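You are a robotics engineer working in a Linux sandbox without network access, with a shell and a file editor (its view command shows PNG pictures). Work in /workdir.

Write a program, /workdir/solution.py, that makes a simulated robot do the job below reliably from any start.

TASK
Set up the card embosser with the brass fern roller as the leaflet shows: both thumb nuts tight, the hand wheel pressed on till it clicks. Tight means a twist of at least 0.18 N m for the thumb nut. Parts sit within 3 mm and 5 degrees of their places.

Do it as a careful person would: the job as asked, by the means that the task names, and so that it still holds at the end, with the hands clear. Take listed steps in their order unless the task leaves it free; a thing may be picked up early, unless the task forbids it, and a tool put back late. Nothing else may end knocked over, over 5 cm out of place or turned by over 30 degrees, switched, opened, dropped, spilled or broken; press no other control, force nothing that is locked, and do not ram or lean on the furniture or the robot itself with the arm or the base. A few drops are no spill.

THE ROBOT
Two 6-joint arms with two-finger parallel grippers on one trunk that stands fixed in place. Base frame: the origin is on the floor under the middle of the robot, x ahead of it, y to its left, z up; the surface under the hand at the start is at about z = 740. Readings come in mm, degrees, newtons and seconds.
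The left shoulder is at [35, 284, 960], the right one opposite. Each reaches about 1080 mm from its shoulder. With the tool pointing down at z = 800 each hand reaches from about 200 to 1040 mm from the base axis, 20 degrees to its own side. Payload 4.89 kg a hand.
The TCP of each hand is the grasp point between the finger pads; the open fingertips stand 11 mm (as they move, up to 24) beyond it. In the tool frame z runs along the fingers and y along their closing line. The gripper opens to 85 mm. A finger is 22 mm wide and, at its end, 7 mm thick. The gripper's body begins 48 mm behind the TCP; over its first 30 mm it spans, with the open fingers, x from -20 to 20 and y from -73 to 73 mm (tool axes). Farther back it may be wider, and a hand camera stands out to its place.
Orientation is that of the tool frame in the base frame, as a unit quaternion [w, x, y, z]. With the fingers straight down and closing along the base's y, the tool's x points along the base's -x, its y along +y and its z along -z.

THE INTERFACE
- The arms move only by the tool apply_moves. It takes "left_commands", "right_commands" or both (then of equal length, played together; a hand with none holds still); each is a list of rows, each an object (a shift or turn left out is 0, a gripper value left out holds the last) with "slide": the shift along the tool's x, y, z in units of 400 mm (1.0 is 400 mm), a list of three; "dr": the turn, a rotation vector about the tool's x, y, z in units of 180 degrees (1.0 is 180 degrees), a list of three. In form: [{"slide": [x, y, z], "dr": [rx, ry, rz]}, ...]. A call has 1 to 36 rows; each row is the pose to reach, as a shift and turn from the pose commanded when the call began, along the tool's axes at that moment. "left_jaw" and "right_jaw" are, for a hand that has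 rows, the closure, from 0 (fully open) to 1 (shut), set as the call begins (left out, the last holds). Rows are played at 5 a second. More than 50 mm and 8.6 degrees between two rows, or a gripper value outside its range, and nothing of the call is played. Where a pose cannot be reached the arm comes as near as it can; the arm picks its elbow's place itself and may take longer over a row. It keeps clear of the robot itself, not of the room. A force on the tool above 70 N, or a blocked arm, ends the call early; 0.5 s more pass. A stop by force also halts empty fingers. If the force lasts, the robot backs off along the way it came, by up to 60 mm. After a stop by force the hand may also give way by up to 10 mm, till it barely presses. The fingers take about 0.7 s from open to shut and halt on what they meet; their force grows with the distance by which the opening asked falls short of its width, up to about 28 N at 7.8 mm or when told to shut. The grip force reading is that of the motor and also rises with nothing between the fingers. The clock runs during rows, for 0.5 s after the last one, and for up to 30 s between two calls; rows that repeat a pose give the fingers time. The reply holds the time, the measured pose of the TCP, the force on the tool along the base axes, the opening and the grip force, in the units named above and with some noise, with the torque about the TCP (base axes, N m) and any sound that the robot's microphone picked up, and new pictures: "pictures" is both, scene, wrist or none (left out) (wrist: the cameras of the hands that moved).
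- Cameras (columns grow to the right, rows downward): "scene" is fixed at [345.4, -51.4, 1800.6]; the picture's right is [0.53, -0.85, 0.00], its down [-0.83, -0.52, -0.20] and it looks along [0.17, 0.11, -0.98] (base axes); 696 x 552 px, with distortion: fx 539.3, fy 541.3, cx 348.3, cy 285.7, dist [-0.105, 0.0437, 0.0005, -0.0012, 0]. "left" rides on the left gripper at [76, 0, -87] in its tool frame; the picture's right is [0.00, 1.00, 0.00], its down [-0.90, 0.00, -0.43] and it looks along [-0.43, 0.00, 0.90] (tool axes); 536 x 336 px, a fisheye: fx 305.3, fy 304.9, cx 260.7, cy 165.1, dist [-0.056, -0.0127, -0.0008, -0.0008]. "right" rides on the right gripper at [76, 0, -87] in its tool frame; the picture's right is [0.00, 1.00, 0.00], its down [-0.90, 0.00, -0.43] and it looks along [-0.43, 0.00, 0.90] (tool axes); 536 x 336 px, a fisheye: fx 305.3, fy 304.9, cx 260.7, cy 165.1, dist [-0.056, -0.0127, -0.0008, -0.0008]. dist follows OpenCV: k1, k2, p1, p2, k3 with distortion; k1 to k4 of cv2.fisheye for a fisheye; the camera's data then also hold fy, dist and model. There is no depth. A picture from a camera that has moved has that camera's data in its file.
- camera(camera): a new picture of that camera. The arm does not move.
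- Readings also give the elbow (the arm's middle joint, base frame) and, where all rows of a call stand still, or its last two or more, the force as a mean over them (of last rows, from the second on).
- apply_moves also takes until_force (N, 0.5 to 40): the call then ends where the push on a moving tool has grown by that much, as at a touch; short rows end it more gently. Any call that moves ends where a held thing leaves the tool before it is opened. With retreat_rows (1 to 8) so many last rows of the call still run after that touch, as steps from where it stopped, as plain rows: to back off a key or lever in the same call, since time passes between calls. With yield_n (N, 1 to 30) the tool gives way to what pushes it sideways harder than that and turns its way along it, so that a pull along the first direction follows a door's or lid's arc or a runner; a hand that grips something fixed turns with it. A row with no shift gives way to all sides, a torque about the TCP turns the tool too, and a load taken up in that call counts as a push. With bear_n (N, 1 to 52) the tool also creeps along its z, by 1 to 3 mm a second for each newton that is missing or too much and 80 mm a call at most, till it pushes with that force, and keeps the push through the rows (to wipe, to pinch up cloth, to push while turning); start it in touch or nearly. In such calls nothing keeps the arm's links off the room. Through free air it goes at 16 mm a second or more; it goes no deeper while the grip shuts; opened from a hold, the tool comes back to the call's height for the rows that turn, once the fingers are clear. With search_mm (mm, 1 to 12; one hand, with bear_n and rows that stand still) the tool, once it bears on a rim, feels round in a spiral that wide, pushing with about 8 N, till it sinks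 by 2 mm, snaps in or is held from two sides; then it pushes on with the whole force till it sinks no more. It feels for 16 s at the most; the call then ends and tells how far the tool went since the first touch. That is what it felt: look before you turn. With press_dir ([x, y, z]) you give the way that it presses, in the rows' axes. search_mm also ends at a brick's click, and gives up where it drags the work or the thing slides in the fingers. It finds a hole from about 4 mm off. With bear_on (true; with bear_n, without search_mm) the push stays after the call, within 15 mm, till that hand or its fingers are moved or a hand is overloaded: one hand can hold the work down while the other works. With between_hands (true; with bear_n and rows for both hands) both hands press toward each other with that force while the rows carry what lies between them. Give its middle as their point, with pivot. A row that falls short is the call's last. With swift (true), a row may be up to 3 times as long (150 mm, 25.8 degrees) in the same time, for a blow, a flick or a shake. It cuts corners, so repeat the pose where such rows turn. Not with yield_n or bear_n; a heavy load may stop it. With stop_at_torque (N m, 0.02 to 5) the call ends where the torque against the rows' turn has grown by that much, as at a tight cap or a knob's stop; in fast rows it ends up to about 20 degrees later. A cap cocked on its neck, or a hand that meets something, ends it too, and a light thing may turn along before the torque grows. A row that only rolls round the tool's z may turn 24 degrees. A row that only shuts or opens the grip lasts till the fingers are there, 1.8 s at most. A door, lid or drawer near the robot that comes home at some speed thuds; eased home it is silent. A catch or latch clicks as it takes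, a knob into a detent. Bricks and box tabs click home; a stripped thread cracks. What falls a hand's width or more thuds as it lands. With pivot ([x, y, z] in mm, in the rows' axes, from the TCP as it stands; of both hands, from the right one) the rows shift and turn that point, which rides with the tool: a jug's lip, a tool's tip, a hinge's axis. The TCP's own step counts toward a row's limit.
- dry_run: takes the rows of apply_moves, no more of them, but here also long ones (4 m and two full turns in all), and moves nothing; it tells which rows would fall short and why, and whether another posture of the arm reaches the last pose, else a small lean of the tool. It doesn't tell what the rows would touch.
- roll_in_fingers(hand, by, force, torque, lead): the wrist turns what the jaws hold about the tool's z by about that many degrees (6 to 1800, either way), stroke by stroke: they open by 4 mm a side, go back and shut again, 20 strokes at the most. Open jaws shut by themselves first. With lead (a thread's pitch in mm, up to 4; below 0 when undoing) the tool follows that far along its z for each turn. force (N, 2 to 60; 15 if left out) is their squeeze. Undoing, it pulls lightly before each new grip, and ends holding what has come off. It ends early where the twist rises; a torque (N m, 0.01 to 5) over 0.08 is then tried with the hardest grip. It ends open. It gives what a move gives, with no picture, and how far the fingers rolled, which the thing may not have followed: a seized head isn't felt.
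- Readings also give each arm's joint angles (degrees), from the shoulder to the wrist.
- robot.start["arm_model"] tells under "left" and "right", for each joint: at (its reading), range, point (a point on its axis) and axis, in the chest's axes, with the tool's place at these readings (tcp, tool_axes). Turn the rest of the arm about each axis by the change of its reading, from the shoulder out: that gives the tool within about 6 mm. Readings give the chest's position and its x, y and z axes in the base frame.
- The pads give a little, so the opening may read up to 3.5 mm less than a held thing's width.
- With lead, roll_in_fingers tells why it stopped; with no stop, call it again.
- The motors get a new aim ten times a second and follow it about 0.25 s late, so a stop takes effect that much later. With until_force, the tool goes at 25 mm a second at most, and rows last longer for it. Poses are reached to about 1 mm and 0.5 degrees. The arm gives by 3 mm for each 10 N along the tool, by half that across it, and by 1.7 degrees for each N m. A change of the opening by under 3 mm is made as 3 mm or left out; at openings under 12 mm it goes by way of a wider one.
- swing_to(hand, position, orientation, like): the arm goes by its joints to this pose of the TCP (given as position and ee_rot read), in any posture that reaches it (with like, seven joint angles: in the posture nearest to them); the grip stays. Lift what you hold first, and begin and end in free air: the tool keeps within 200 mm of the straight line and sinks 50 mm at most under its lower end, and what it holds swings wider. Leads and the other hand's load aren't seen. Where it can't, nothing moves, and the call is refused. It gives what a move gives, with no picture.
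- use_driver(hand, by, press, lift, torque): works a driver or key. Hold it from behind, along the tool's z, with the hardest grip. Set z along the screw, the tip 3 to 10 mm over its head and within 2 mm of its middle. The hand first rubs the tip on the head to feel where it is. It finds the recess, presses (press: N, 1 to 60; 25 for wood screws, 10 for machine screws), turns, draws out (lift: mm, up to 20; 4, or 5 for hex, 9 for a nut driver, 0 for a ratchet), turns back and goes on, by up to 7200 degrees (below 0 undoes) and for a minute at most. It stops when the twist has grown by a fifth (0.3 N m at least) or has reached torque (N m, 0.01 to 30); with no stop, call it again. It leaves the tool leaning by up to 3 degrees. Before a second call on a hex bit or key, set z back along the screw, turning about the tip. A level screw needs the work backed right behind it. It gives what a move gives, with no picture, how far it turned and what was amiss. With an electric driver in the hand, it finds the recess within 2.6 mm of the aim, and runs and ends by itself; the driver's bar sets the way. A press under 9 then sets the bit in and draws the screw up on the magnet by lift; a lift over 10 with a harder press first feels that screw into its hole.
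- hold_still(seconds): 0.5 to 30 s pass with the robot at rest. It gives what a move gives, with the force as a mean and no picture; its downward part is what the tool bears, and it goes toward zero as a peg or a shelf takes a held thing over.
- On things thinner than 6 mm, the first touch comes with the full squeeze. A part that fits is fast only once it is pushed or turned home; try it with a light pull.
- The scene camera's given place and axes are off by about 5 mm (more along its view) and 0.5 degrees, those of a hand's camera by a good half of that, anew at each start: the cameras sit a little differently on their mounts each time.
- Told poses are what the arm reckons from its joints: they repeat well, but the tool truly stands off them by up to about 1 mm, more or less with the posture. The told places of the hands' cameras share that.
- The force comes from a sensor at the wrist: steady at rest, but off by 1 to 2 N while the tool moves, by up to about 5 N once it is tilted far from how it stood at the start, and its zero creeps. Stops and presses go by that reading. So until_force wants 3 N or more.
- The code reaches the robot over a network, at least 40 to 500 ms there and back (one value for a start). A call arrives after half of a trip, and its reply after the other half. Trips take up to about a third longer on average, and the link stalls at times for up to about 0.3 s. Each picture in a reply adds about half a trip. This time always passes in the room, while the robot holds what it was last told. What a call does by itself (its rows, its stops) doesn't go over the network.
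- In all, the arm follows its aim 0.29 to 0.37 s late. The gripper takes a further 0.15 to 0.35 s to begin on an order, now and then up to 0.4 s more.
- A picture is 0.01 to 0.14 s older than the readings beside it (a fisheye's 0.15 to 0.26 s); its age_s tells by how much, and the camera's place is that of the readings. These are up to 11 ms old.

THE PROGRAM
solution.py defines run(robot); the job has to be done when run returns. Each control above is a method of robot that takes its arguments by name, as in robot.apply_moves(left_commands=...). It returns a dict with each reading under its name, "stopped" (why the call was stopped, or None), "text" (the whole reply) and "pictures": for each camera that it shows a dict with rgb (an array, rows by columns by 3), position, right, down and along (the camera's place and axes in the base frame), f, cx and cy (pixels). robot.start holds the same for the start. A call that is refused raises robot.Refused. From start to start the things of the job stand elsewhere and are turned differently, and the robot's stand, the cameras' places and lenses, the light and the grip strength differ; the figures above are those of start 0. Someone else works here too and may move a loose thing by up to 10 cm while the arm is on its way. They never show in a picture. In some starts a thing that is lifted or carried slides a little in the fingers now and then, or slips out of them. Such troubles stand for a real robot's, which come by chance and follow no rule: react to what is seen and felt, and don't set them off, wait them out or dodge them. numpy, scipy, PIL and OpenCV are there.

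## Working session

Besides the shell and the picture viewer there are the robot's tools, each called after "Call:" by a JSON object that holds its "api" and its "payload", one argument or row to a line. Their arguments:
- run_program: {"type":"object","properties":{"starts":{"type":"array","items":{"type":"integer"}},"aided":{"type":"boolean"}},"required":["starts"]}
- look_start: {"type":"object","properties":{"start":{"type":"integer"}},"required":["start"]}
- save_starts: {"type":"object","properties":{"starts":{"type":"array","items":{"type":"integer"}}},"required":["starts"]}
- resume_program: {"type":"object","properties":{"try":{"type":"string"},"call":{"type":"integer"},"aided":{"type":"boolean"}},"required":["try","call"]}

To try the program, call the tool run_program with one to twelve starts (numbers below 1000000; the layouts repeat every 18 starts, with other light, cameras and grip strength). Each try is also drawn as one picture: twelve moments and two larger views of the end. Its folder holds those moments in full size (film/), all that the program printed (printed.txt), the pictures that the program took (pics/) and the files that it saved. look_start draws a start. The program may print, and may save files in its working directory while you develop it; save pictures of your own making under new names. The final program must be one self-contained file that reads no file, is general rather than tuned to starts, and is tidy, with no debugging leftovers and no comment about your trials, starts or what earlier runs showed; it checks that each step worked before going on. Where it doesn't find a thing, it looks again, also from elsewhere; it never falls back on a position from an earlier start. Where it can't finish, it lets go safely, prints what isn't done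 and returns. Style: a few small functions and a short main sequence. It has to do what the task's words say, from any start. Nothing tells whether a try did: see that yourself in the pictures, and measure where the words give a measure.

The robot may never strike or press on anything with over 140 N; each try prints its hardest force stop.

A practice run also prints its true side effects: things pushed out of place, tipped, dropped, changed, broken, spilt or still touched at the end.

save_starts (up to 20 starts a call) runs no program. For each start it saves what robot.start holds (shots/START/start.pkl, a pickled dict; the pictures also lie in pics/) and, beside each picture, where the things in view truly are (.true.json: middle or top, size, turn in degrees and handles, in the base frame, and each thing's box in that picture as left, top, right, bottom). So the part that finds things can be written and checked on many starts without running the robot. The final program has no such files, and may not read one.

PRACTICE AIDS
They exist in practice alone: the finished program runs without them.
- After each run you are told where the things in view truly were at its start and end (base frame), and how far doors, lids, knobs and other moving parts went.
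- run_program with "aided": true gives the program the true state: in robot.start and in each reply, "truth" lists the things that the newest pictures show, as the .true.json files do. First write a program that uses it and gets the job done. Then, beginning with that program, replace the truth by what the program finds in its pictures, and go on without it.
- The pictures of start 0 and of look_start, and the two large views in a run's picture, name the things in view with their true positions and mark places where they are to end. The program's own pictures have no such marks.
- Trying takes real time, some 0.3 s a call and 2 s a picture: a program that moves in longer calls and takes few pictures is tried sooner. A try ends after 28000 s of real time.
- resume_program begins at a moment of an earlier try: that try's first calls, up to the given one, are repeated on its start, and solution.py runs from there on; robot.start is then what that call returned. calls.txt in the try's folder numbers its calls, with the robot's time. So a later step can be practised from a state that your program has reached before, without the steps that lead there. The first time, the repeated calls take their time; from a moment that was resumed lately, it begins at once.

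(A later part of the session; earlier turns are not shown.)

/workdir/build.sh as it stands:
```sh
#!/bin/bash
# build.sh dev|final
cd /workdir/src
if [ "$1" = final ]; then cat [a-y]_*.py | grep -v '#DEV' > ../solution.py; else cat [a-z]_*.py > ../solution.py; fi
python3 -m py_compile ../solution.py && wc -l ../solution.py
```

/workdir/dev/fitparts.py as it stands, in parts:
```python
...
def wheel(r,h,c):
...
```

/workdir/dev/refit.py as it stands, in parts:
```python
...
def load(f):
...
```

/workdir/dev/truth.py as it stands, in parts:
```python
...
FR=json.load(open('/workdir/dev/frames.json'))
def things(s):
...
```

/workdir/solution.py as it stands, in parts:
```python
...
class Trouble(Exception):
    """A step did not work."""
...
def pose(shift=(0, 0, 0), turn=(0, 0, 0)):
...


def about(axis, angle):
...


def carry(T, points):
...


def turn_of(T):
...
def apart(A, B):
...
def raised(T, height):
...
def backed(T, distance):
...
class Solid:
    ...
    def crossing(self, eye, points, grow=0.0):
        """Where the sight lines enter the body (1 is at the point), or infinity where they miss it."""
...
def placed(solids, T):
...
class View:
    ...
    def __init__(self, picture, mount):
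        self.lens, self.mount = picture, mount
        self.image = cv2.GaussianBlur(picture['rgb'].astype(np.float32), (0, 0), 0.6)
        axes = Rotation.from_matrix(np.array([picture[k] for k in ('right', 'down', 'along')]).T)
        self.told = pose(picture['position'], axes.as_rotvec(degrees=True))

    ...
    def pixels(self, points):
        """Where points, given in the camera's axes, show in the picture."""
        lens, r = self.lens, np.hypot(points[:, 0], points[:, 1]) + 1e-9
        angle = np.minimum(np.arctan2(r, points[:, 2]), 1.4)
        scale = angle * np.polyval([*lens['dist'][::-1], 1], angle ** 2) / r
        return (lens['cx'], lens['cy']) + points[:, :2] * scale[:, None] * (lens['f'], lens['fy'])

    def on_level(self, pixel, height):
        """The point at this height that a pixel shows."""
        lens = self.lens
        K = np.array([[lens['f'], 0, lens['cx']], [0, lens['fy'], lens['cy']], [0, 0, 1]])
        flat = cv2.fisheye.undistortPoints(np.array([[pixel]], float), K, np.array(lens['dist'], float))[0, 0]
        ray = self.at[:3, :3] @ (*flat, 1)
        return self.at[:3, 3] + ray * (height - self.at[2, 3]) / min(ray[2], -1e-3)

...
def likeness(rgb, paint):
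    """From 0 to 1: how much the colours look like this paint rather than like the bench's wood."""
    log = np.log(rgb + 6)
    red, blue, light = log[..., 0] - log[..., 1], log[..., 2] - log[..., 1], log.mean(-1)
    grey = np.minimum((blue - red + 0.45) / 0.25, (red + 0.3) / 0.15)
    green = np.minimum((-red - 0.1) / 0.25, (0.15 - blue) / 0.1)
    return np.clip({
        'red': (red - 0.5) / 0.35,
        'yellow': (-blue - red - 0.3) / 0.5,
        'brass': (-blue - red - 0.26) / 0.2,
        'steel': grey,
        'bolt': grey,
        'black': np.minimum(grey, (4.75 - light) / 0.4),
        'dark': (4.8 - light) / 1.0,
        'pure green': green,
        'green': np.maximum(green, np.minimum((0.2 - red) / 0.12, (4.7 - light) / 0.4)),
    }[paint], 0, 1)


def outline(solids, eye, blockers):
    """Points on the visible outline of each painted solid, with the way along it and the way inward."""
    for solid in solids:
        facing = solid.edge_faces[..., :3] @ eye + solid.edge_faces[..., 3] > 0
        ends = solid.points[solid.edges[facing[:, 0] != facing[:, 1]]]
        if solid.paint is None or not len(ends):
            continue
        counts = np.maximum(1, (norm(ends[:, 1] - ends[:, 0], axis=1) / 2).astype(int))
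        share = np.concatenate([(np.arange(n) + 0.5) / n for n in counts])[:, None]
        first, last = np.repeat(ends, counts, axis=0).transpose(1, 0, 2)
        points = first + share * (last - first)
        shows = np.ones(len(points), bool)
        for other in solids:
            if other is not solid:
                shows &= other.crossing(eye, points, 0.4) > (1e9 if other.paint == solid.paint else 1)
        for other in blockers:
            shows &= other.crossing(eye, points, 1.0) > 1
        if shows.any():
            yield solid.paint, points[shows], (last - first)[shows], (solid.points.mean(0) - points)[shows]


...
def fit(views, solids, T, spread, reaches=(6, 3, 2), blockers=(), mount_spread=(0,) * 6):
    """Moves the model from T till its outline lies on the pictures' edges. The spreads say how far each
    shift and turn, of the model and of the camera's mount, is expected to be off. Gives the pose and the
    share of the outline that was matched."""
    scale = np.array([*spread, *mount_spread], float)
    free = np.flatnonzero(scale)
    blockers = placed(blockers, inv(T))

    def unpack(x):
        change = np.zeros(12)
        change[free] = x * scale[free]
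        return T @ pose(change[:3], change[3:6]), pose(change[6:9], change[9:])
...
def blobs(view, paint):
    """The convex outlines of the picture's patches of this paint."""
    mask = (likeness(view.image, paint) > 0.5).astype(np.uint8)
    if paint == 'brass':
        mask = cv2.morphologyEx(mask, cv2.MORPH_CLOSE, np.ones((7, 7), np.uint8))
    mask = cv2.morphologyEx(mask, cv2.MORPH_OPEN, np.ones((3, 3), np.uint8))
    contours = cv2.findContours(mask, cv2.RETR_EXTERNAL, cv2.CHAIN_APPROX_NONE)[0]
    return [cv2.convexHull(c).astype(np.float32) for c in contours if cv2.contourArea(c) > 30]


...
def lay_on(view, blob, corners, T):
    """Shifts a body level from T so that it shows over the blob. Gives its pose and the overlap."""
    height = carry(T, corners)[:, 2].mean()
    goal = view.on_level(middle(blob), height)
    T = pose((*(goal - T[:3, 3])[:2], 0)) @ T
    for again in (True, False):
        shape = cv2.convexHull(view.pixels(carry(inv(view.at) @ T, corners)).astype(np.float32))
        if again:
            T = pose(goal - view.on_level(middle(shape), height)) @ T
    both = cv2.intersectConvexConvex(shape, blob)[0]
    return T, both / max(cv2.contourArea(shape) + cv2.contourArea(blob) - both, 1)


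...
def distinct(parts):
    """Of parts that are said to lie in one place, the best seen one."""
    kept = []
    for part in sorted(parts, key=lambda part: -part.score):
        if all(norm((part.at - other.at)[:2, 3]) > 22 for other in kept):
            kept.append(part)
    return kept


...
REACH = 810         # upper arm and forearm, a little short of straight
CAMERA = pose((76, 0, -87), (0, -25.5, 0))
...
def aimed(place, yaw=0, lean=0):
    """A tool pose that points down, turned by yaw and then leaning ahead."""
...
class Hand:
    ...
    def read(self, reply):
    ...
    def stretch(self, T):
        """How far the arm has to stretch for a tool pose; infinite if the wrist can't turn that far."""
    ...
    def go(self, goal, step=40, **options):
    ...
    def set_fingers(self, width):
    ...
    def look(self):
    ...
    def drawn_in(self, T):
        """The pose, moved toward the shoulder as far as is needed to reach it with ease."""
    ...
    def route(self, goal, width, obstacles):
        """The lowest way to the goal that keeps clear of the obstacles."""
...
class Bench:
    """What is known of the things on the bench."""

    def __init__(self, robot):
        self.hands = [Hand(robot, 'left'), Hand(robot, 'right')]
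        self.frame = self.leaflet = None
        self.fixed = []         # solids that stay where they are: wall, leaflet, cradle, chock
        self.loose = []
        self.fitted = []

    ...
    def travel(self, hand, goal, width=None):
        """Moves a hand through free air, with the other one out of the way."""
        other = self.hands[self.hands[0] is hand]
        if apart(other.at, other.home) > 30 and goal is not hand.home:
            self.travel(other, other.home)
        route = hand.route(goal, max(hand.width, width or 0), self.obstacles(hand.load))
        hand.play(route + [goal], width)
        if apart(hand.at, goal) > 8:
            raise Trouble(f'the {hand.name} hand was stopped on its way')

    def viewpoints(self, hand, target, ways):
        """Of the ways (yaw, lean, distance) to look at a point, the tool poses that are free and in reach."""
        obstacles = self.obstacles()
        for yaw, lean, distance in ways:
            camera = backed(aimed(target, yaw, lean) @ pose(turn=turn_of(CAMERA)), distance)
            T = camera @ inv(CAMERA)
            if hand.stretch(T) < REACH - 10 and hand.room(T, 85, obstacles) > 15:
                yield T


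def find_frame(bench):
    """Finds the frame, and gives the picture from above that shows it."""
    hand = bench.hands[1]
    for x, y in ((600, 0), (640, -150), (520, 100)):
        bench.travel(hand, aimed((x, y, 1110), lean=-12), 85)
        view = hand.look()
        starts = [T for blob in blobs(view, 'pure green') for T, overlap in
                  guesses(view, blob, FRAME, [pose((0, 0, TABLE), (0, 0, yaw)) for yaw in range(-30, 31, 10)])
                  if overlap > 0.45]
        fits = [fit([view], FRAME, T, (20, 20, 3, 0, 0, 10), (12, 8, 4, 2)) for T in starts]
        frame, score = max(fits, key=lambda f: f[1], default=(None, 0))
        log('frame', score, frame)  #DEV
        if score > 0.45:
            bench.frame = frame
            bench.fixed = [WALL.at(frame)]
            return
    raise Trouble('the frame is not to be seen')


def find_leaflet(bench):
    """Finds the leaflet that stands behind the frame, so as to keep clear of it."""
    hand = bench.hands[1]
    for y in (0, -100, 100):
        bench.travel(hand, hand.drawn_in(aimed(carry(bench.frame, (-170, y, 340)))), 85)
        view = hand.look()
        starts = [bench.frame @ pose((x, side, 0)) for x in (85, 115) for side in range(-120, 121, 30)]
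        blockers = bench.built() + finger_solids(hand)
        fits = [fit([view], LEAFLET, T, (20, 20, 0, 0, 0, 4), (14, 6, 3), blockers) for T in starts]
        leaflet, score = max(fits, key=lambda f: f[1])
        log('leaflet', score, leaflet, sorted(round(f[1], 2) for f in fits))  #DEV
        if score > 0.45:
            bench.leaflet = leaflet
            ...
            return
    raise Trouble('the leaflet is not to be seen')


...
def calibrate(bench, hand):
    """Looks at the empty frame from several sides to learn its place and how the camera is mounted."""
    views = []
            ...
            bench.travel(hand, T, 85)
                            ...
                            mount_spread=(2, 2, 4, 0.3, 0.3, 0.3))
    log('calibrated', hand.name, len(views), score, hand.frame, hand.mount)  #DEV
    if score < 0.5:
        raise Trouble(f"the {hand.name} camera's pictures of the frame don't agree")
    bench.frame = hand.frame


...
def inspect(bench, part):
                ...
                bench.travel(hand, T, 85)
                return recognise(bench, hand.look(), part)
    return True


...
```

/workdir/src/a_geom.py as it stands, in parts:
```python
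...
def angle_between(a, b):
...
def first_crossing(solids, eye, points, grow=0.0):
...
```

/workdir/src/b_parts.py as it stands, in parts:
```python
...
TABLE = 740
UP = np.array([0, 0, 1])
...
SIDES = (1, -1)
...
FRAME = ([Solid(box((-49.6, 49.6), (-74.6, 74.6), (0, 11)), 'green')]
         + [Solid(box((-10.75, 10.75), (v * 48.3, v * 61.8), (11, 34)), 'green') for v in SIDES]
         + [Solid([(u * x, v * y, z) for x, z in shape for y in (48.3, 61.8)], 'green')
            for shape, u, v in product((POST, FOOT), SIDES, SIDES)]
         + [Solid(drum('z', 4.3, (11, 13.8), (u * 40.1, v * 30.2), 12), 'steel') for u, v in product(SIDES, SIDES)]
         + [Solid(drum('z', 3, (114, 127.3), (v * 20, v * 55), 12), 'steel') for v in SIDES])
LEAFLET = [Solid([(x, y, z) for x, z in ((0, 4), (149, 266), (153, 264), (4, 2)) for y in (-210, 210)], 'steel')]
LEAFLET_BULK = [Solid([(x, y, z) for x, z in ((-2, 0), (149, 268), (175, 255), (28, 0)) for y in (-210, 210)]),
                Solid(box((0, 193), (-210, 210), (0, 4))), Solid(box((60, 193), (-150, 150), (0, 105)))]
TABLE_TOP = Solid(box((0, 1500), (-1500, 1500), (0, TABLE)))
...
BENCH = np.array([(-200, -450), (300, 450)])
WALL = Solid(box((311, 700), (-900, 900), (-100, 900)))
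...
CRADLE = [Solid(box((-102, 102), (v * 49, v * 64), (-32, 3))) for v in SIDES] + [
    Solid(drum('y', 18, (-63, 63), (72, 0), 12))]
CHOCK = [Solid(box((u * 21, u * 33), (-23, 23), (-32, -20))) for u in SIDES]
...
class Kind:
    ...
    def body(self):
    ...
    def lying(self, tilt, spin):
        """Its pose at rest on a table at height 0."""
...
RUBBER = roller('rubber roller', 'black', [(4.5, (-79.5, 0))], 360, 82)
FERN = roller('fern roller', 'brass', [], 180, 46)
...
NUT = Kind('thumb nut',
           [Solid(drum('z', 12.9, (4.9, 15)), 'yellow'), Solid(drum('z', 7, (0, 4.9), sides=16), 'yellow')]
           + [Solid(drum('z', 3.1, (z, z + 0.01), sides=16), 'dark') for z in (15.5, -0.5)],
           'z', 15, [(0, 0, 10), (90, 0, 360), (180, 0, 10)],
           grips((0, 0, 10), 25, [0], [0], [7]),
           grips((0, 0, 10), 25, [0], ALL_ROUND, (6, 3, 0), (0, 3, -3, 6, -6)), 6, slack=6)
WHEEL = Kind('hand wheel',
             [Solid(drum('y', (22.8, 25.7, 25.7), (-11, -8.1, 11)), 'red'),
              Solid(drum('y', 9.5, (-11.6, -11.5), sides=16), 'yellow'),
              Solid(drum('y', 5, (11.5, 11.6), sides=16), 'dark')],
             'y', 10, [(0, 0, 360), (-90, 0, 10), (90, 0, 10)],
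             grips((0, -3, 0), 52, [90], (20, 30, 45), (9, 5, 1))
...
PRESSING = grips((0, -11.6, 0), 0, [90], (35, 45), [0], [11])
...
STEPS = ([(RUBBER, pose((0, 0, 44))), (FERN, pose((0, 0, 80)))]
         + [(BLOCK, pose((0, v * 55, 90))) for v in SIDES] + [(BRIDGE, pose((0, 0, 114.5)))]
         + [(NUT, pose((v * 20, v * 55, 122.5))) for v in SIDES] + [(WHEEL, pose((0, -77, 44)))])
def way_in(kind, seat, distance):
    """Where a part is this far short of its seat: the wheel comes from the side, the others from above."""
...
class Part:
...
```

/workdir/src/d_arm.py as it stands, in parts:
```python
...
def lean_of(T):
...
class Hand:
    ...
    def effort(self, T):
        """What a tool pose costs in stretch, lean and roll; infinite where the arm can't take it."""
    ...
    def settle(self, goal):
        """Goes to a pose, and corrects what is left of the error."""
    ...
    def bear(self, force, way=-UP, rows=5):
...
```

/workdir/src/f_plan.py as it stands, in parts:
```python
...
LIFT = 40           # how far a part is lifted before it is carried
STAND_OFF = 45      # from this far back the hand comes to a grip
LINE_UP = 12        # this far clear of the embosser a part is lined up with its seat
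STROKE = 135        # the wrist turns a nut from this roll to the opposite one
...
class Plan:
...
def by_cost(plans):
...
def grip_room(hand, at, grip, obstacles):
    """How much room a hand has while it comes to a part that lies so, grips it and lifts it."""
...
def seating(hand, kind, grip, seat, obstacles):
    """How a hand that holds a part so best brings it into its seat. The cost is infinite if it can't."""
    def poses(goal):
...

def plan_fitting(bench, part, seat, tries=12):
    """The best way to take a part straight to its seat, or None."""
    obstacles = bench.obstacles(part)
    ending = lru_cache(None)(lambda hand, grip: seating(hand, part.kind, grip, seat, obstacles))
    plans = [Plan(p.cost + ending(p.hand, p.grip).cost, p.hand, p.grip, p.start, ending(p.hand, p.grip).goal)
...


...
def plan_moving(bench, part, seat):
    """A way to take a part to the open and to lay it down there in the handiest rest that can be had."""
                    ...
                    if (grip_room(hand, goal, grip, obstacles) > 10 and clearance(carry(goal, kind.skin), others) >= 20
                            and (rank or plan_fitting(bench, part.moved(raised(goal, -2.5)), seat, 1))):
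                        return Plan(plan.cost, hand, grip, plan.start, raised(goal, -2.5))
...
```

```bash
cd /workdir
python3 - <<'E'
import re
s=open('src/f_plan.py').read()
s=s.replace('''def plan_fitting(bench, part, seat, tries=12):
    """The best way to take a part straight to its seat, or None."""
    obstacles = bench.obstacles(part)
''','''def plan_fitting(bench, part, seat, obstacles, tries=12):
    """The best way to take a part straight to its seat, or None."""
''')
s=s.replace("plan_fitting(bench, part.moved(raised(goal, -2.5)), seat, 1)","plan_fitting(bench, Part(kind, raised(goal, -2.5)), seat, obstacles, 1)")
open('src/f_plan.py','w').write(s)
E
cat > src/c_vision.py <<'E'


# ---------------------------------------------------------------- seeing

class View:
    """A hand camera's picture. The mount corrects the camera's told place; the fingers hide some of it."""

    def __init__(self, picture, mount, fingers):
        self.lens, self.mount, self.fingers = picture, mount, fingers
        self.image = cv2.GaussianBlur(picture['rgb'].astype(np.float32), (0, 0), 0.6)
        axes = Rotation.from_matrix(np.array([picture[k] for k in ('right', 'down', 'along')]).T)
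        self.told = pose(picture['position'], axes.as_rotvec(degrees=True))

    @property
    def at(self):
        return self.told @ self.mount

    @property
    def eye(self):
        return self.at[:3, 3]

    def pixels(self, points):
        """Where points, given in the camera's axes, show in the picture."""
        lens, r = self.lens, np.hypot(points[:, 0], points[:, 1]) + 1e-9
        angle = np.minimum(np.arctan2(r, points[:, 2]), 1.4)
        scale = angle * np.polyval([*lens['dist'][::-1], 1], angle ** 2) / r
        return (lens['cx'], lens['cy']) + points[:, :2] * scale[:, None] * (lens['f'], lens['fy'])

    def ray(self, pixel):
        lens = self.lens
        K = np.array([[lens['f'], 0, lens['cx']], [0, lens['fy'], lens['cy']], [0, 0, 1]])
        flat = cv2.fisheye.undistortPoints(np.array([[pixel]], float), K, np.array(lens['dist'], float))[0, 0]
        return self.at[:3, :3] @ (*flat, 1)

    def on_level(self, pixel, height):
        """The point at this height that a pixel shows."""
        ray = self.ray(pixel)
        return self.eye + ray * (height - self.eye[2]) / min(ray[2], -1e-3)

    def shape(self, points):
        """The convex outline that points make in the picture."""
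        return cv2.convexHull(self.pixels(carry(inv(self.at), points)).astype(np.float32))

    def inside(self, pixels):
        return ((pixels > 3) & (pixels < np.array(self.image.shape[1::-1]) - 4)).all(1)


def likeness(rgb, paint):
    """From 0 to 1: how much the colours look like this paint rather than like the bench's wood."""
    log = np.log(rgb + 6)
    red, blue, light = log[..., 0] - log[..., 1], log[..., 2] - log[..., 1], log.mean(-1)
    grey = np.minimum((blue - red + 0.45) / 0.25, (red + 0.3) / 0.15)
    green = np.minimum((-red - 0.1) / 0.25, (0.15 - blue) / 0.1)
    return np.clip({
        'red': (red - 0.5) / 0.35,
        'yellow': (-blue - red - 0.3) / 0.5,
        'brass': (-blue - red - 0.26) / 0.2,
        'steel': grey,
        'black': np.minimum(grey, (4.75 - light) / 0.4),
        'dark': (4.8 - light) / 1.0,
        'pure green': green,
        'green': np.maximum(green, np.minimum((0.2 - red) / 0.12, (4.7 - light) / 0.4)),
    }[paint], 0, 1)


def outline(solids, eye, blockers):
    """Points on the visible outline of each painted solid, with the way along it and the way inward."""
    for solid in solids:
        facing = solid.edge_faces[..., :3] @ eye + solid.edge_faces[..., 3] > 0
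        ends = solid.points[solid.edges[facing[:, 0] != facing[:, 1]]]
        if solid.paint is None or not len(ends):
            continue
        counts = np.maximum(1, (norm(ends[:, 1] - ends[:, 0], axis=1) / 2).astype(int))
        share = np.concatenate([(np.arange(n) + 0.5) / n for n in counts])[:, None]
        first, last = np.repeat(ends, counts, axis=0).transpose(1, 0, 2)
        points = first + share * (last - first)
        shows = first_crossing(blockers, eye, points, 1.0) > 1
        for other in solids:
            if other is not solid:
                shows &= other.crossing(eye, points, 0.4) > (1e9 if other.paint == solid.paint else 1)
        if shows.any():
            yield solid.paint, points[shows], (last - first)[shows], (solid.points.mean(0) - points)[shows]


def edges_near(view, solids, T, reach, blockers):
    """For the model at T in the camera's axes: its outline's points in the picture, their paints, the
    picture's edge near each and that edge's normal, which is zero where there is none."""
    steps = np.arange(-reach - 2, reach + 2.1, 0.5)
    found = [(np.zeros((0, 3)), np.zeros(0, str), np.zeros((0, 2)), np.zeros((0, 2)))]
    for paint, points, along, inward in outline(solids, inv(T)[:3, 3], blockers):
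        here, ahead, within = (view.pixels(carry(T, points + 0.01 * way)) for way in (0, along, inward))
        normal = (ahead - here)[:, ::-1] * (1, -1)
        normal *= (np.sign(((here - within) * normal).sum(1)) / (norm(normal, axis=1) + 1e-12))[:, None]
        line = (here[:, None] + steps[:, None] * normal[:, None]).astype(np.float32)
        colours = cv2.remap(view.image, line, None, cv2.INTER_LINEAR, borderMode=cv2.BORDER_REPLICATE)
        like = likeness(colours, paint)
        leaves = np.clip(like[:, 1:-9] - like[:, 9:-1], 0, 1)
        slope = norm(colours[:, 5:-3] - colours[:, 3:-5], axis=2)
        before, peak, after = slope[:, :-2], slope[:, 1:-1], slope[:, 2:]
        merit = peak * leaves * ((peak >= before) & (peak >= after) & (peak > 5) & (leaves > 0.25))
        best = np.arange(len(points)), merit.argmax(1)
        bend = np.minimum(before[best] - 2 * peak[best] + after[best], -1e-6)
        offset = steps[best[1] + 5] + 0.25 * np.clip((before[best] - after[best]) / bend, -1, 1)
        columns = points, np.full(len(points), paint), here + offset[:, None] * normal, normal * (merit[best] > 0)[:, None]
        found.append([column[view.inside(here)] for column in columns])
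    return [np.concatenate(column) for column in zip(*found)]


def fit(views, solids, T, spread, reaches, blockers=(), axes=None, mount_spread=(0,) * 6):
    """Moves the model from T till its outline lies on the pictures' edges. The spreads say how far each
    shift and turn is expected to be off: of the model, in the given axes or else in the base's, and of the
    camera's mount. Gives the pose and the share of the outline that was matched."""
    scale = np.array([*spread, *mount_spread], float)
    free = np.flatnonzero(scale)
    axes = pose(T[:3, 3]) if axes is None else axes
    hiding = [placed([*blockers, *view.fingers], inv(T)) for view in views]

    def unpack(x):
        change = np.zeros(12)
        change[free] = x * scale[free]
        return axes @ pose(change[:3], change[3:6]) @ inv(axes) @ T, pose(change[6:9], change[9:])

    def misses(x):
        model, mount = unpack(x)
        return np.concatenate([((view.pixels(carry(inv(view.at @ mount) @ model, points)) - edge) * normal).sum(1)
                               for view, (points, _, edge, normal) in zip(views, matches)])

    x = np.zeros(len(free))
    for reach in reaches:
        model, mount = unpack(x)
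        matches = [edges_near(view, solids, inv(view.at @ mount) @ model, reach, hides) for view, hides in zip(views, hiding)]
        for tolerance in reach * np.array([1, 0.5, 0.3, 0.2]):
            miss = misses(x)
            slopes = np.array([(misses(x + 1e-3 * unit) - miss) / 1e-3 for unit in np.eye(len(x))])
            weight = 200 * len(views) / max(len(miss), 40) / (1 + (miss / tolerance) ** 2)
            x -= np.linalg.solve(slopes * weight @ slopes.T + np.eye(len(x)), slopes * weight @ miss + x)
    _, paints, _, normals = (np.concatenate(column) for column in zip(*matches))
    hits = [((abs(misses(x)) < 1) & normals.any(1))[paints == paint] for paint in set(paints)]
    score = sum(hit.mean() * min(len(hit), 30) for hit in hits) / max(sum(min(len(hit), 30) for hit in hits), 20)
    model, mount = unpack(x)
    if any(mount_spread):
        views[0].mount[:] = views[0].mount @ mount
    return model, score


def blobs(view, paint):
    """The convex outlines of the picture's patches of this paint."""
    mask = (likeness(view.image, paint) > 0.5).astype(np.uint8)
    if paint == 'brass':
        mask = cv2.morphologyEx(mask, cv2.MORPH_CLOSE, np.ones((7, 7), np.uint8))
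    mask = cv2.morphologyEx(mask, cv2.MORPH_OPEN, np.ones((3, 3), np.uint8))
    contours = cv2.findContours(mask, cv2.RETR_EXTERNAL, cv2.CHAIN_APPROX_NONE)[0]
    return [cv2.convexHull(c).astype(np.float32) for c in contours if cv2.contourArea(c) > 30]


def middle(polygon):
    m = cv2.moments(polygon)
    return np.array([m['m10'], m['m01']]) / max(m['m00'], 1e-9)


def overlap(a, b):
    both = cv2.intersectConvexConvex(a, b)[0]
    return both / max(cv2.contourArea(a) + cv2.contourArea(b) - both, 1)


def lay_on(view, blob, corners, T):
    """Shifts a body level from T so that it shows over the blob. Gives its pose and the overlap."""
    centre = carry(T, corners).mean(0)
    goal = view.on_level(middle(blob), centre[2])
    T = pose(goal - centre) @ T
    T = pose(goal - view.on_level(middle(view.shape(carry(T, corners))), centre[2])) @ T
    return T, overlap(view.shape(carry(T, corners)), blob)


def headings(view, blob, corners, rest, span):
    """The poses, turned from this rest on the table, that cover a blob better than their neighbours."""
    if lay_on(view, blob, corners, raised(rest, TABLE))[1] < 0.2:
        return []
    laid = [lay_on(view, blob, corners, pose((0, 0, TABLE), (0, 0, yaw)) @ rest) for yaw in range(-span // 2, span // 2, 10)]
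    cover = np.array([share for _, share in laid])
    peaks = (cover >= np.roll(cover, 1)) & (cover >= np.roll(cover, -1)) & (cover > max(cover.max() - 0.1, 0.45))
    return [laid[i] for i in np.flatnonzero(peaks)]


def resting(views, kind, shows, blockers):
    """The parts of this kind that the pictures show at rest on the table or in their stands."""
    rests = [(kind.lying(tilt, spin), span) for tilt, spin, span in kind.rests]
    rests += [(pose(kind.stand * UP), rests[0][1])] * bool(kind.stand)
    parts = []
    for view in views:
        for blob in blobs(view, kind.paint):
            point = view.on_level(middle(blob), TABLE + 15)
            if shows(view, point) and not any(p.score > 0.7 and norm(p.at[:2, 3] - point[:2]) < 20 for p in parts):
                for T, cover in [guess for rest in rests for guess in headings(view, blob, kind.body, *rest)]:
                    T, score = fit(views, kind.solids, T, (8, 8, 0.1, 0, 0, 8), (6, 3, 2), blockers)
                    parts.append(Part(kind, T, score * min(cover / 0.75, 1)))
    return parts


def askew(views, kind, shows, blockers):
    """The parts of this kind that two pictures show lying anyhow."""
    parts, centre = [], (kind.body.min(0) + kind.body.max(0)) / 2
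    attitudes = [pose(turn=turn) @ pose(-centre) for turn in Rotation.random(1200).as_rotvec(degrees=True)]
    for pair in product(*(blobs(view, kind.paint) for view in views)):
        rays = np.array([view.ray(middle(blob)) for view, blob in zip(views, pair)])
        lengths = np.linalg.lstsq(rays.T * SIDES, views[1].eye - views[0].eye, rcond=None)[0]
        ends = [view.eye + length * ray for view, length, ray in zip(views, lengths, rays)]
        point = np.mean(ends, axis=0)

        def cover(T):
            return np.mean([overlap(view.shape(carry(T, kind.body) + point), blob) for view, blob in zip(views, pair)])

        if (norm(ends[0] - ends[1]) < np.ptp(kind.body, axis=0).max() / 3 and all(shows(view, point) for view in views)
                and max(map(cover, attitudes[:30])) > 0.25):
            for T in sorted(attitudes, key=cover)[-20:]:
                parts.append(Part(kind, *fit(views, kind.solids, pose(point) @ T, (6, 6, 6, 12, 12, 12), (10, 6, 3, 2), blockers)))
    return parts


def distinct(parts):
    """Of parts that are said to lie in one place, the best seen one."""
    kept = []
    for part in sorted(parts, key=lambda part: -part.score):
        if part.score > 0.3 and all(norm(part.middle[:2] - other.middle[:2]) > 22 for other in kept):
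            kept.append(part)
    return kept
E
cat >> src/b_parts.py <<'E'

    @property
    def middle(self):
        return carry(self.at, self.kind.body).mean(0)
E
cat > src/e_bench.py <<'E'


# ---------------------------------------------------------------- what lies where

class Bench:
    """What is known of the things on the bench."""

    def __init__(self, robot):
        self.hands = [Hand(robot, 'left'), Hand(robot, 'right')]
        self.frame = None
        self.fixed = [TABLE_TOP]    # solids to keep clear of that are no parts
        self.tall = []              # solids that hide what is behind them: the frame and the leaflet
        self.loose, self.fitted = [], []

    def parts(self, but=None):
        return [solid for part in self.loose + self.fitted if part is not but for solid in part.solids]

    def obstacles(self, but=None):
        return self.fixed + self.parts(but)

    def covers(self, but=None):
        return self.tall + self.parts(but)

    def shows(self, view, point, but=None):
        """Whether a point is over the bench, with nothing known on the sight line to it."""
        place = carry(inv(self.frame), point)
        return ((place[:2] > BENCH[0]).all() and (place[:2] < BENCH[1]).all() and 0 < place[2] < 170
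                and first_crossing(self.covers(but) + view.fingers, view.eye, point)[0] > 1.01)

    def travel(self, hand, goal, width=None):
        """Moves a hand through free air, with the other one out of the way."""
        other = self.hands[self.hands[0] is hand]
        if apart(other.at, other.home) > 30 and goal is not hand.home:
            self.travel(other, other.home)
        hand.play(hand.route(goal, max(hand.width, width or 0), self.obstacles(hand.load)), width)
        if apart(hand.at, goal) > 8:
            raise Trouble(f'the {hand.name} hand was stopped on its way')

    def look_from(self, hand, T):
        self.travel(hand, T, 85)
        return hand.look()

    def viewpoints(self, hand, target, ways):
        """Of the ways (yaw, lean, distance) to look at a point, the tool poses that are free and in reach."""
        obstacles = self.obstacles()
        for yaw, lean, distance in ways:
            T = backed(aimed(target, yaw, lean) @ pose(turn=turn_of(CAMERA)), distance) @ inv(CAMERA)
            if hand.effort(T) < np.inf and hand.stretch(T) < REACH - 10 and hand.room(T, 85, obstacles) > 15:
                yield T


def find_frame(bench):
    for x, y in ((600, 0), (640, -150), (520, 100)):
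        view = bench.look_from(bench.hands[1], aimed((x, y, 1110), lean=-12))
        corners = np.vstack([solid.points for solid in FRAME])
        starts = [T for blob in blobs(view, 'pure green') for T, _ in headings(view, blob, corners, np.eye(4), 60)]
        fits = [fit([view], FRAME, T, (20, 20, 3, 0, 0, 10), (12, 8, 4, 2)) for T in starts]
        frame, score = max(fits, key=lambda f: f[1], default=(None, 0))
        log('frame', score, frame)  #DEV
        if score > 0.4:
            bench.frame, bench.tall = frame, placed(FRAME, frame)
            bench.fixed += bench.tall + [WALL.at(frame)]
            return
    raise Trouble('the frame is not to be seen')


def find_leaflet(bench):
    """Finds the leaflet that stands behind the frame, so as to keep clear of it."""
    hand = bench.hands[1]
    for y in (0, -100, 100):
        view = bench.look_from(hand, hand.drawn_in(aimed(carry(bench.frame, (-170, y, 340)))))
        starts = [bench.frame @ pose((x, side, 0)) for x in (85, 115) for side in range(-120, 121, 30)]
        fits = [fit([view], LEAFLET, T, (20, 20, 0, 0, 0, 4), (14, 6, 3), bench.tall) for T in starts]
        leaflet, score = max(fits, key=lambda f: f[1])
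        log('leaflet', score, leaflet, sorted(round(f[1], 2) for f in fits)[-4:])  #DEV
        if score > 0.6:
            bench.tall = bench.tall + placed(LEAFLET, leaflet)
            bench.fixed += placed(LEAFLET_BULK, leaflet)
            return
    raise Trouble('the leaflet is not to be seen')


def calibrate(bench, hand):
    """Looks at the empty frame from several sides to learn its place and how the camera is mounted."""
    views = []
    for yaw, leans, distances in ((-60, (10, 25, 40), (270, 330)), (0, (-15, 0, 15), (300, 350)), (0, (30, 40), (230, 270)),
                                  (50, (0, 15, 30), (220, 260)), (90, (10, 25), (230, 290))):
        ways = product([-hand.side * yaw], leans, distances)
        views += [bench.look_from(hand, T) for T in islice(bench.viewpoints(hand, carry(bench.frame, (0, 0, 70)), ways), 1)]
    hand.frame, score = fit(views, FRAME, bench.frame, (5, 5, 2, 0, 0, 2), (10, 6, 3, 2, 2),
                            mount_spread=(2, 2, 4, 0.3, 0.3, 0.3))
    log('calibrated', hand.name, len(views), score, hand.frame, hand.mount)  #DEV
    if score < 0.5:
        raise Trouble(f"the {hand.name} camera's pictures of the frame don't agree")
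    moved = hand.frame @ inv(bench.frame)
    bench.frame, bench.tall, bench.fixed[1:] = hand.frame, placed(bench.tall, moved), placed(bench.fixed[1:], moved)


# From where the bench is looked over: the hand, its place in the frame's axes and its yaw.
LOOKOUTS = ((0, -150, 230, 0), (1, -130, -260, 0), (1, -170, 0, 0), (1, 40, -400, 45), (0, 40, 400, -45),
            (1, -40, -160, 80), (0, -40, 160, -80))


def look_round(bench):
    for which, x, y, yaw in LOOKOUTS:
        hand = bench.hands[which]
        yield bench.look_from(hand, hand.drawn_in(aimed(carry(bench.frame, (x, y, 320)), yaw)))


def survey(bench):
    """Looks over the bench, from more places till all the parts have been seen well."""
    kinds, seen = [kind for kind, _ in STEPS], []
    for count, view in enumerate(look_round(bench), 1):
        seen = distinct(seen + [part for kind in set(kinds) for part in resting([view], kind, bench.shows, bench.tall)])
        parts = [part for kind in set(kinds) for part in [p for p in seen if p.kind is kind][:kinds.count(kind)]]
        log('survey', [(p.kind.name, round(p.score, 2), p.at) for p in seen])  #DEV
        if count >= 2 and len(parts) == len(kinds) and min(part.score for part in parts) > 0.45:
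            break
    bench.loose = parts
    for part in parts:
        bench.fixed += placed({FERN: CRADLE, WHEEL: CHOCK}.get(part.kind, []), part.at)


def close_views(bench, part):
    """Two pictures of a part's place from near by and from different sides."""
    covers, points = bench.covers(part), carry(part.at, part.kind.skin)
    spots = []
    for hand in bench.hands:
        for T in bench.viewpoints(hand, part.middle, product(range(-135, 136, 45), (-10, 15, 35), (210, 280))):
            eye = (T @ CAMERA)[:3, 3]
            hidden = np.mean(first_crossing(covers, eye, points) < 1)
            cost = hand.effort(T) + 80 * hidden + norm(eye - part.middle) / 10 + abs(lean_of(T) - 15) + np.random.uniform(0, 6)
            spots.append((cost, hand, T, eye - part.middle))
    pairs = [(a[0] + b[0] + abs(angle_between(a[3], b[3]) - 55) / 2, a[1], a[2], b[2])
             for a, b in product(spots, spots) if a[1] is b[1] and angle_between(a[3], b[3]) > 25]
    _, hand, *poses = min(pairs, key=lambda pair: pair[0], default=(0, None))
    return [bench.look_from(hand, T) for T in sorted(poses, key=lambda T: apart(T, hand.at))]


def recognise(bench, views, part, seat):
    """The part as the pictures show it, or None. It may lie at rest, in its seat, where it was, or anyhow."""
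    kind, covers = part.kind, bench.covers(part)

    def shows(view, point):
        return bench.shows(view, point, part)

    found = resting(views, kind, shows, covers)
    for hint in [part.at] + [bench.frame @ seat] * bool(apart(part.at, bench.frame @ seat) < 100):
        T, score = fit(views, kind.solids, hint, (3,) * 6, (8, 4, 2), covers)
        found.append(Part(kind, T, 0.9 * score))
    if max(p.score for p in found) < 0.5:
        found += [Part(kind, p.at, 0.9 * p.score) for p in askew(views, kind, shows, covers)]
    others = [other for other in bench.loose + bench.fitted if other is not part and other.kind is kind]
    found = [p for p in distinct(found) if all(norm(p.middle - other.middle) > 15 for other in others)]
    log('recognise', kind.name, part.at, [(round(p.score, 2), p.at) for p in found])  #DEV
    return max(found, key=lambda p: p.score - norm(p.middle - part.middle) / 500, default=None)


def inspect(bench, part, seat):
    """Looks at a part from near by and notes how it lies. False if it isn't there."""
    for _ in range(3):
        views = close_views(bench, part)
        seen = recognise(bench, views, part, seat) if views else None
        keep(bench, views, part, seen)  #DEV
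        if not seen:
            return False
        moved = norm(seen.middle - part.middle)
        part.at, part.score = seen.at, seen.score
        if moved < 40:
            break
    return True


def patches(bench, view, part):
    """Places where a picture shows the part's paint, in about its size, on nothing that is known."""
    for blob in blobs(view, part.kind.paint):
        far = view.on_level(middle(blob), TABLE + 10)
        point = view.eye + (far - view.eye) * min(first_crossing(bench.covers(part), view.eye, far, 0)[0] - 0.03, 1)
        if bench.shows(view, point, part) and lay_on(view, blob, part.kind.body, pose(point))[1] > 0.2:
            yield point


def find(bench, part, seat):
    """Finds a part where it was, or else anywhere on the bench."""
    if inspect(bench, part, seat):
        return
    tried = []
    for view in look_round(bench):
        for point in list(patches(bench, view, part)):
            if sum(norm(point - other) < 30 for other in tried) < 2:
                tried.append(point)
                part.at = pose(point)
                if inspect(bench, part, seat):
                    return
    raise Trouble(f'the {part.kind.name} is not to be seen')
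E
cat > src/g_job.py <<'E'


# ---------------------------------------------------------------- handling the parts

TIGHT = 0.28        # N m; the task asks for 0.18
FLATS = 24.8        # a nut reads narrower than this when it is held by its flats
# Where a part is tried, in turn, from the place that the pictures give for its seat.
NUDGES = ((0, 0), (0, 0), (0, 1), (0, -1), (0.8, 0), (-0.8, 0), (0, 2), (0, -2))


def close_on(hand, at, grip, opening):
    """Comes down round a part that lies so and grips it."""
    tool = at @ grip.tool
    hand.settle(backed(tool, 22))
    hand.go(tool, step=6, until_force=8)
    if apart(hand.at, tool) < 2.5:
        hand.set_fingers(0)
        log('  gripped', inv(tool) @ hand.at, hand.width, hand.reply[hand.name + '_grasp_force'], hand.force)  #DEV
        if abs(hand.width - grip.width) < 3:
            return
        hand.set_fingers(opening)
    hand.go(backed(tool, STAND_OFF))
    raise Trouble('the fingers did not close on the part')


def onto_flats(hand, at, grip, opening):
    """Grips a nut anew, turned a little, till the pads lie on two of its flats. Gives the nut's pose."""
    for way in SIDES:
        if hand.width < FLATS:
            break
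        turn = 22.5 - np.degrees(np.arccos(min(hand.width / 26.05, 1)))
        at = at @ about('z', way * turn * np.sign(hand.roll(hand.at) + 1e-6) * -np.sign(at[2, 2]))
        hand.set_fingers(opening)
        hand.go(backed(hand.at, 22))
        close_on(hand, at, grip, opening)
    return at


def take(bench, part, plan):
    """Takes a last look at a part, grips it and lifts it."""
    hand, grip = plan.hand, plan.grip
    bench.travel(hand, backed(plan.start @ grip.tool, STAND_OFF), grip.opening)
    at, score = fit([hand.look()], part.kind.solids, plan.start, (2, 2, 0.05, 0, 0, 0.5), (8, 4, 2), bench.covers(part))
    log('take', hand.name, part.kind.name, score, inv(plan.start) @ at, 'tool', at @ grip.tool, lean_of(at @ grip.tool))  #DEV
    if score < part.score / 2 or apart(at, plan.start) > 5:
        raise Trouble(f'the {part.kind.name} is no longer where it was')
    close_on(hand, at, grip, grip.opening)
    part.at = onto_flats(hand, at, grip, grip.opening) if part.kind is NUT and abs(at[2, 2]) > 0.9 else at
    miss = inv(hand.at) @ part.at @ grip.tool
    hand.load, hand.hold = part, pose(miss[:3, 3] * (1, 0, 1), turn_of(miss) * (0, 1, 0)) @ inv(grip.tool)
    hand.go(raised(hand.at, LIFT), step=15)


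def check_hold(hand, view):
    """Measures how the part sits in the fingers. Gives how far it has slid."""
    part, held = hand.load, hand.at @ hand.hold
    axes = pose(carry(held, part.kind.body).mean(0), turn_of(hand.at))
    level, tilted = (fit([view], part.kind.solids, held, (2, 0.3, 2, 0, tilt, 0), (12, 6, 3, 2), axes=axes) for tilt in (0, 6))
    at, score = tilted if tilted[1] > level[1] + 0.1 else level
    log('  hold', level[1], inv(axes) @ level[0] @ inv(held) @ axes, tilted[1], inv(axes) @ tilted[0] @ inv(held) @ axes)  #DEV
    if score < 0.25:
        return 0
    hand.hold = inv(hand.at) @ at
    return apart(at, held)


def let_go(hand, play):
    """Opens the fingers by so much and draws them back."""
    if hand.load:
        hand.load.at, hand.load = hand.at @ hand.hold, None
    hand.set_fingers(hand.width + play)
    hand.go(backed(hand.at, STAND_OFF), step=15)


def put_down(bench, hand, place):
    bench.travel(hand, raised(place, 25) @ inv(hand.hold))
    check_hold(hand, hand.look())
    hand.go(raised(place, -1) @ inv(hand.hold), step=5, until_force=4)
    log('  set down', inv(place) @ hand.at @ hand.hold, hand.force)  #DEV
    let_go(hand, 12)


def line_up(bench, hand, goal):
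    """Brings the held part just short of its seat. Gives the seat as it is seen from there."""
    part = hand.load
    bench.travel(hand, way_in(part.kind, goal, part.kind.entry + LINE_UP) @ inv(hand.hold))
    view = hand.look()
    check_hold(hand, view)
    blockers = placed(part.kind.solids, hand.at @ hand.hold) + bench.parts(part)
    frame, score = fit([view], FRAME, hand.frame, (0.2, 0.2, 0, 0, 0, 0.05), (3, 2), blockers)
    log('  frame here', score, inv(hand.frame) @ frame)  #DEV
    return frame @ inv(hand.frame) @ goal


def turn_nut(hand, stud, angle, **options):
    """Turns the hand clockwise about a stud."""
    angles = np.linspace(0, angle, int(angle / 8.4) + 2)[1:]
    hand.play([stud @ about('z', -a) @ inv(stud) @ hand.at for a in (*angles, angle)], **options)


def threaded(hand, stud):
    """Turns the held nut onto its stud, and tries it with a light pull."""
    turn_nut(hand, stud, hand.roll(hand.at) + STROKE, bear_n=4, stop_at_torque=0.1)
    pressed = hand.force[2]
    hand.go(raised(hand.at, 3.5), step=1)
    log('  pulled', pressed, hand.force, inv(stud) @ hand.at @ hand.hold)  #DEV
    if hand.force[2] > pressed - 7:
        return False
    hand.go(raised(hand.at, -2))
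    return True


def insert(bench, hand, goal):
    """Brings the held part into its seat by sight and by feel, and lets go of it there."""
    kind = hand.load.kind
    inward = goal[:3, 3] - way_in(kind, goal, 1)[:3, 3]
    for x, y in NUDGES:
        seat = pose((x, 0, y) if kind is WHEEL else (x, y, 0)) @ line_up(bench, hand, goal)
        hand.settle(way_in(kind, seat, kind.entry + 2) @ inv(hand.hold))
        log('  lined up', inv(seat) @ hand.at @ hand.hold, hand.force)  #DEV
        for _ in range(3):
            hand.go(way_in(kind, seat, -1.5) @ inv(hand.hold), step=4, until_force=5)
            short = (seat - hand.at @ hand.hold)[:3, 3] @ inward
            log('  in', inv(seat) @ hand.at @ hand.hold, hand.force)  #DEV
            if short < kind.slack + 2:
                break
        if short < kind.slack + 2 and (kind is not NUT or threaded(hand, seat)):
            return let_go(hand, 7)
        hand.go(pose(-inward * (kind.entry + LINE_UP - short)) @ hand.at, step=15)
    raise Trouble(f'the {kind.name} does not go into its seat')


def fastening(bench, part, seat, choices):
    """The best hand and grip for working on a part in its seat."""
    plans = by_cost(seating(hand, part.kind, grip, seat, bench.obstacles(part)) for hand, grip in product(bench.hands, choices))
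    if not plans:
        raise Trouble(f'no hand reaches the {part.kind.name}')
    return plans[0].hand, plans[0].grip, plans[0].goal


def draw_tight(hand, stud, idle):
    """Turns a snug nut on in small steps. True when the twist is high enough."""
    for _ in range(10):
        hand.play([hand.at] * 3)
        log('    twist', hand.torque[2] - idle, hand.roll(hand.at), hand.width)  #DEV
        if hand.torque[2] - idle > TIGHT:
            return True
        turn_nut(hand, stud, 3)
    return False


def tighten(bench, nut, seat):
    """Screws a nut down stroke by stroke. Between strokes the fingers pass over the bridge's handle."""
    hand, grip, at = fastening(bench, nut, seat, NUT.fitting)
    at = raised(at, 1)
    bench.travel(hand, backed(at @ grip.tool, 25), 31)
    for _ in range(12):
        idle = hand.torque[2]
        close_on(hand, at, grip, 31)
        at = onto_flats(hand, at, grip, 31)
        turn_nut(hand, at, hand.roll(hand.at) + STROKE, bear_n=4, stop_at_torque=0.1)
        log('  stroke', hand.roll(hand.at), inv(at @ grip.tool)[:3] @ hand.at[:, 3], hand.force, hand.torque, hand.width)  #DEV
        nut.fast = bool(hand.stopped) and draw_tight(hand, at, idle)
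        hand.set_fingers(31)
        hand.go(backed(hand.at, 25))
        if nut.fast:
            return
        roll = hand.roll(hand.at)
        back = (STROKE + 15 - roll) // 45 * 45
        at = at @ about('z', roll + back - hand.roll(at @ grip.tool))
        hand.play([hand.at @ about('z', -a) for a in np.arange(22.5, back + 1, 22.5)])
    raise Trouble('the thumb nut does not get tight')


def press_home(bench, wheel, seat):
    """Presses on the wheel's cap with the fingertips, harder and harder till it clicks."""
    hand, grip, at = fastening(bench, wheel, seat, PRESSING)
    bench.travel(hand, way_in(WHEEL, at, WHEEL.entry + LINE_UP) @ grip.tool, 0)
    hand.go(at @ grip.tool, step=4, until_force=5)
    for force in range(10, 43, 4):
        hand.bear(force, at[:3, 1], 8)
        log('  press', force, inv(at @ grip.tool) @ hand.at, hand.force, hand.heard)  #DEV
        if 'snap' in hand.heard or 'click' in hand.heard:
            wheel.fast = True
            break
    hand.go(pose(-40 * at[:3, 1]) @ hand.at, step=10)


def recover(bench):
    """After a mishap: notes where a lost part has fallen, or puts a held one back, and frees the hand."""
    for hand in bench.hands:
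        if hand.load and hand.width > 8:
            try:
                put_down(bench, hand, hand.load.at)
            except Trouble as trouble:
                print(f'Could not put it back: {trouble}.')
        if hand.load:
            part, hand.load = hand.load, None
            place = (hand.at @ hand.hold)[:3, 3]
            fall = max(first_crossing(bench.obstacles(part), place, place - UP)[0] - 10, 0)
            part.at = raised(hand.at @ hand.hold, -fall)
            hand.go(backed(hand.at, STAND_OFF))


# ---------------------------------------------------------------- the job

def in_seat(bench, part, seat):
    kind, goal = part.kind, bench.frame @ seat
    axis = 'xyz'.index(kind.axis)
    off = min(apart(part.at, way_in(kind, goal, short)) for short in np.linspace(0, 0 if part.fast else kind.slack, 7))
    log('in seat?', off, angle_between(part.at[:3, axis], goal[:3, axis]), inv(goal) @ part.at)  #DEV
    return off < 3 and angle_between(part.at[:3, axis], goal[:3, axis]) < 5


def bring(bench, part, seat):
    """Takes a part to its seat or, where no grip allows that, to a better place or rest on the bench."""
    fitting = plan_fitting(bench, part, seat, bench.obstacles(part))
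    plan = fitting or plan_moving(bench, part, seat)
    take(bench, part, plan)
    (insert if fitting else put_down)(bench, plan.hand, plan.goal)


def fit_part(bench, kind, seat):
    """Works at one step of the leaflet till the part is seen in its seat, and is fast where it has to be."""
    near = bench.frame @ seat
    part = min((p for p in bench.loose if p.kind is kind), key=lambda p: apart(p.at, near), default=Part(kind, near))
    fasten = {NUT: tighten, WHEEL: press_home}.get(kind)
    for _ in range(20):
        find(bench, part, seat)
        try:
            if not in_seat(bench, part, seat):
                bring(bench, part, seat)
            elif fasten and not part.fast:
                fasten(bench, part, seat)
            else:
                bench.loose = [p for p in bench.loose if p is not part]
                bench.fitted.append(Part(kind, near))
                return
        except Trouble as trouble:
            print(f'Trying again: {trouble}.')
            recover(bench)
    raise Trouble(f'the {kind.name} could not be fitted')


def run(robot):
    bench = Bench(robot)
    try:
        find_frame(bench)
        find_leaflet(bench)
        for hand in bench.hands[::-1]:
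            calibrate(bench, hand)
        survey(bench)
        for kind, seat in STEPS:
            fit_part(bench, kind, seat)
        print('Done.')
    except Trouble as trouble:
        print(f'Stopped: {trouble}. Not fitted:', ', '.join(kind.name for kind, _ in STEPS[len(bench.fitted):]))
    for hand in bench.hands:
        bench.travel(hand, hand.home)
E
cat > src/z_dev.py <<'E'


import pickle as _pickle, sys as _sys, time as _time


def _fmt(a):
    if isinstance(a, np.ndarray) and a.shape == (4, 4):
        return '<' + ' '.join(f'{v:.1f}' for v in a[:3, 3]) + ' | ' + ' '.join(f'{v:.1f}' for v in turn_of(a)) + '>'
    if isinstance(a, np.ndarray):
        return '[' + ' '.join(f'{v:.2f}' for v in a.ravel()) + ']'
    if isinstance(a, (list, tuple)):
        return '(' + ', '.join(_fmt(v) for v in a) + ')'
    if isinstance(a, (float, np.floating)):
        return f'{a:.2f}'
    return str(a)


_clock, _count, _live = [0], [0], __name__ != 'solution'
_read = Hand.read


def _timed(self, reply):
    _clock[0] = reply.get('clock', 0)
    _read(self, reply)


Hand.read = _timed


def log(*args):
    if _live or getattr(log, 'on', False):
        print(f'{_clock[0]:5.0f}', *[_fmt(a) for a in args])


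def _plain(ss):
    return [s.__dict__ for s in ss]


def _views(views):
    return [({k: v for k, v in view.lens.items()}, view.mount.copy(), _plain(view.fingers)) for view in views]


def keep(bench, views, part, seen):
    if _live:
        _count[0] += 1
        name = f'k{_count[0]:03d}_inspect'
        parts = lambda ps: [(p.kind.name, p.at.copy()) for p in ps if p is not part]
        _pickle.dump(dict(views=_views(views), frame=bench.frame, tall=_plain(bench.tall), loose=parts(bench.loose), fitted=parts(bench.fitted),
                          kind=part.kind.name, at=part.at.copy(), seen=seen and (seen.at, seen.score)), open(name + '.pkl', 'wb'))
        print('   [' + name + ']')


_fit = fit


def fit(views, solids, T, spread, reaches, blockers=(), **options):
    before = _views(views) if 'mount_spread' in options else None
    result = _fit(views, solids, T, spread, reaches, blockers, **options)
    frame = _sys._getframe(1)
    caller = frame.f_code.co_name
    if caller == '<genexpr>' and 'axes' in options and spread[4] == 0:
        caller = 'hold'
    if _live and caller in ('take', 'hold', 'line_up', 'calibrate'):
        _count[0] += 1
        name = f'k{_count[0]:03d}_{caller}'
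        _pickle.dump(dict(views=before or _views(views), solids=_plain(solids), T=T, spread=spread, reaches=reaches, blockers=_plain(blockers),
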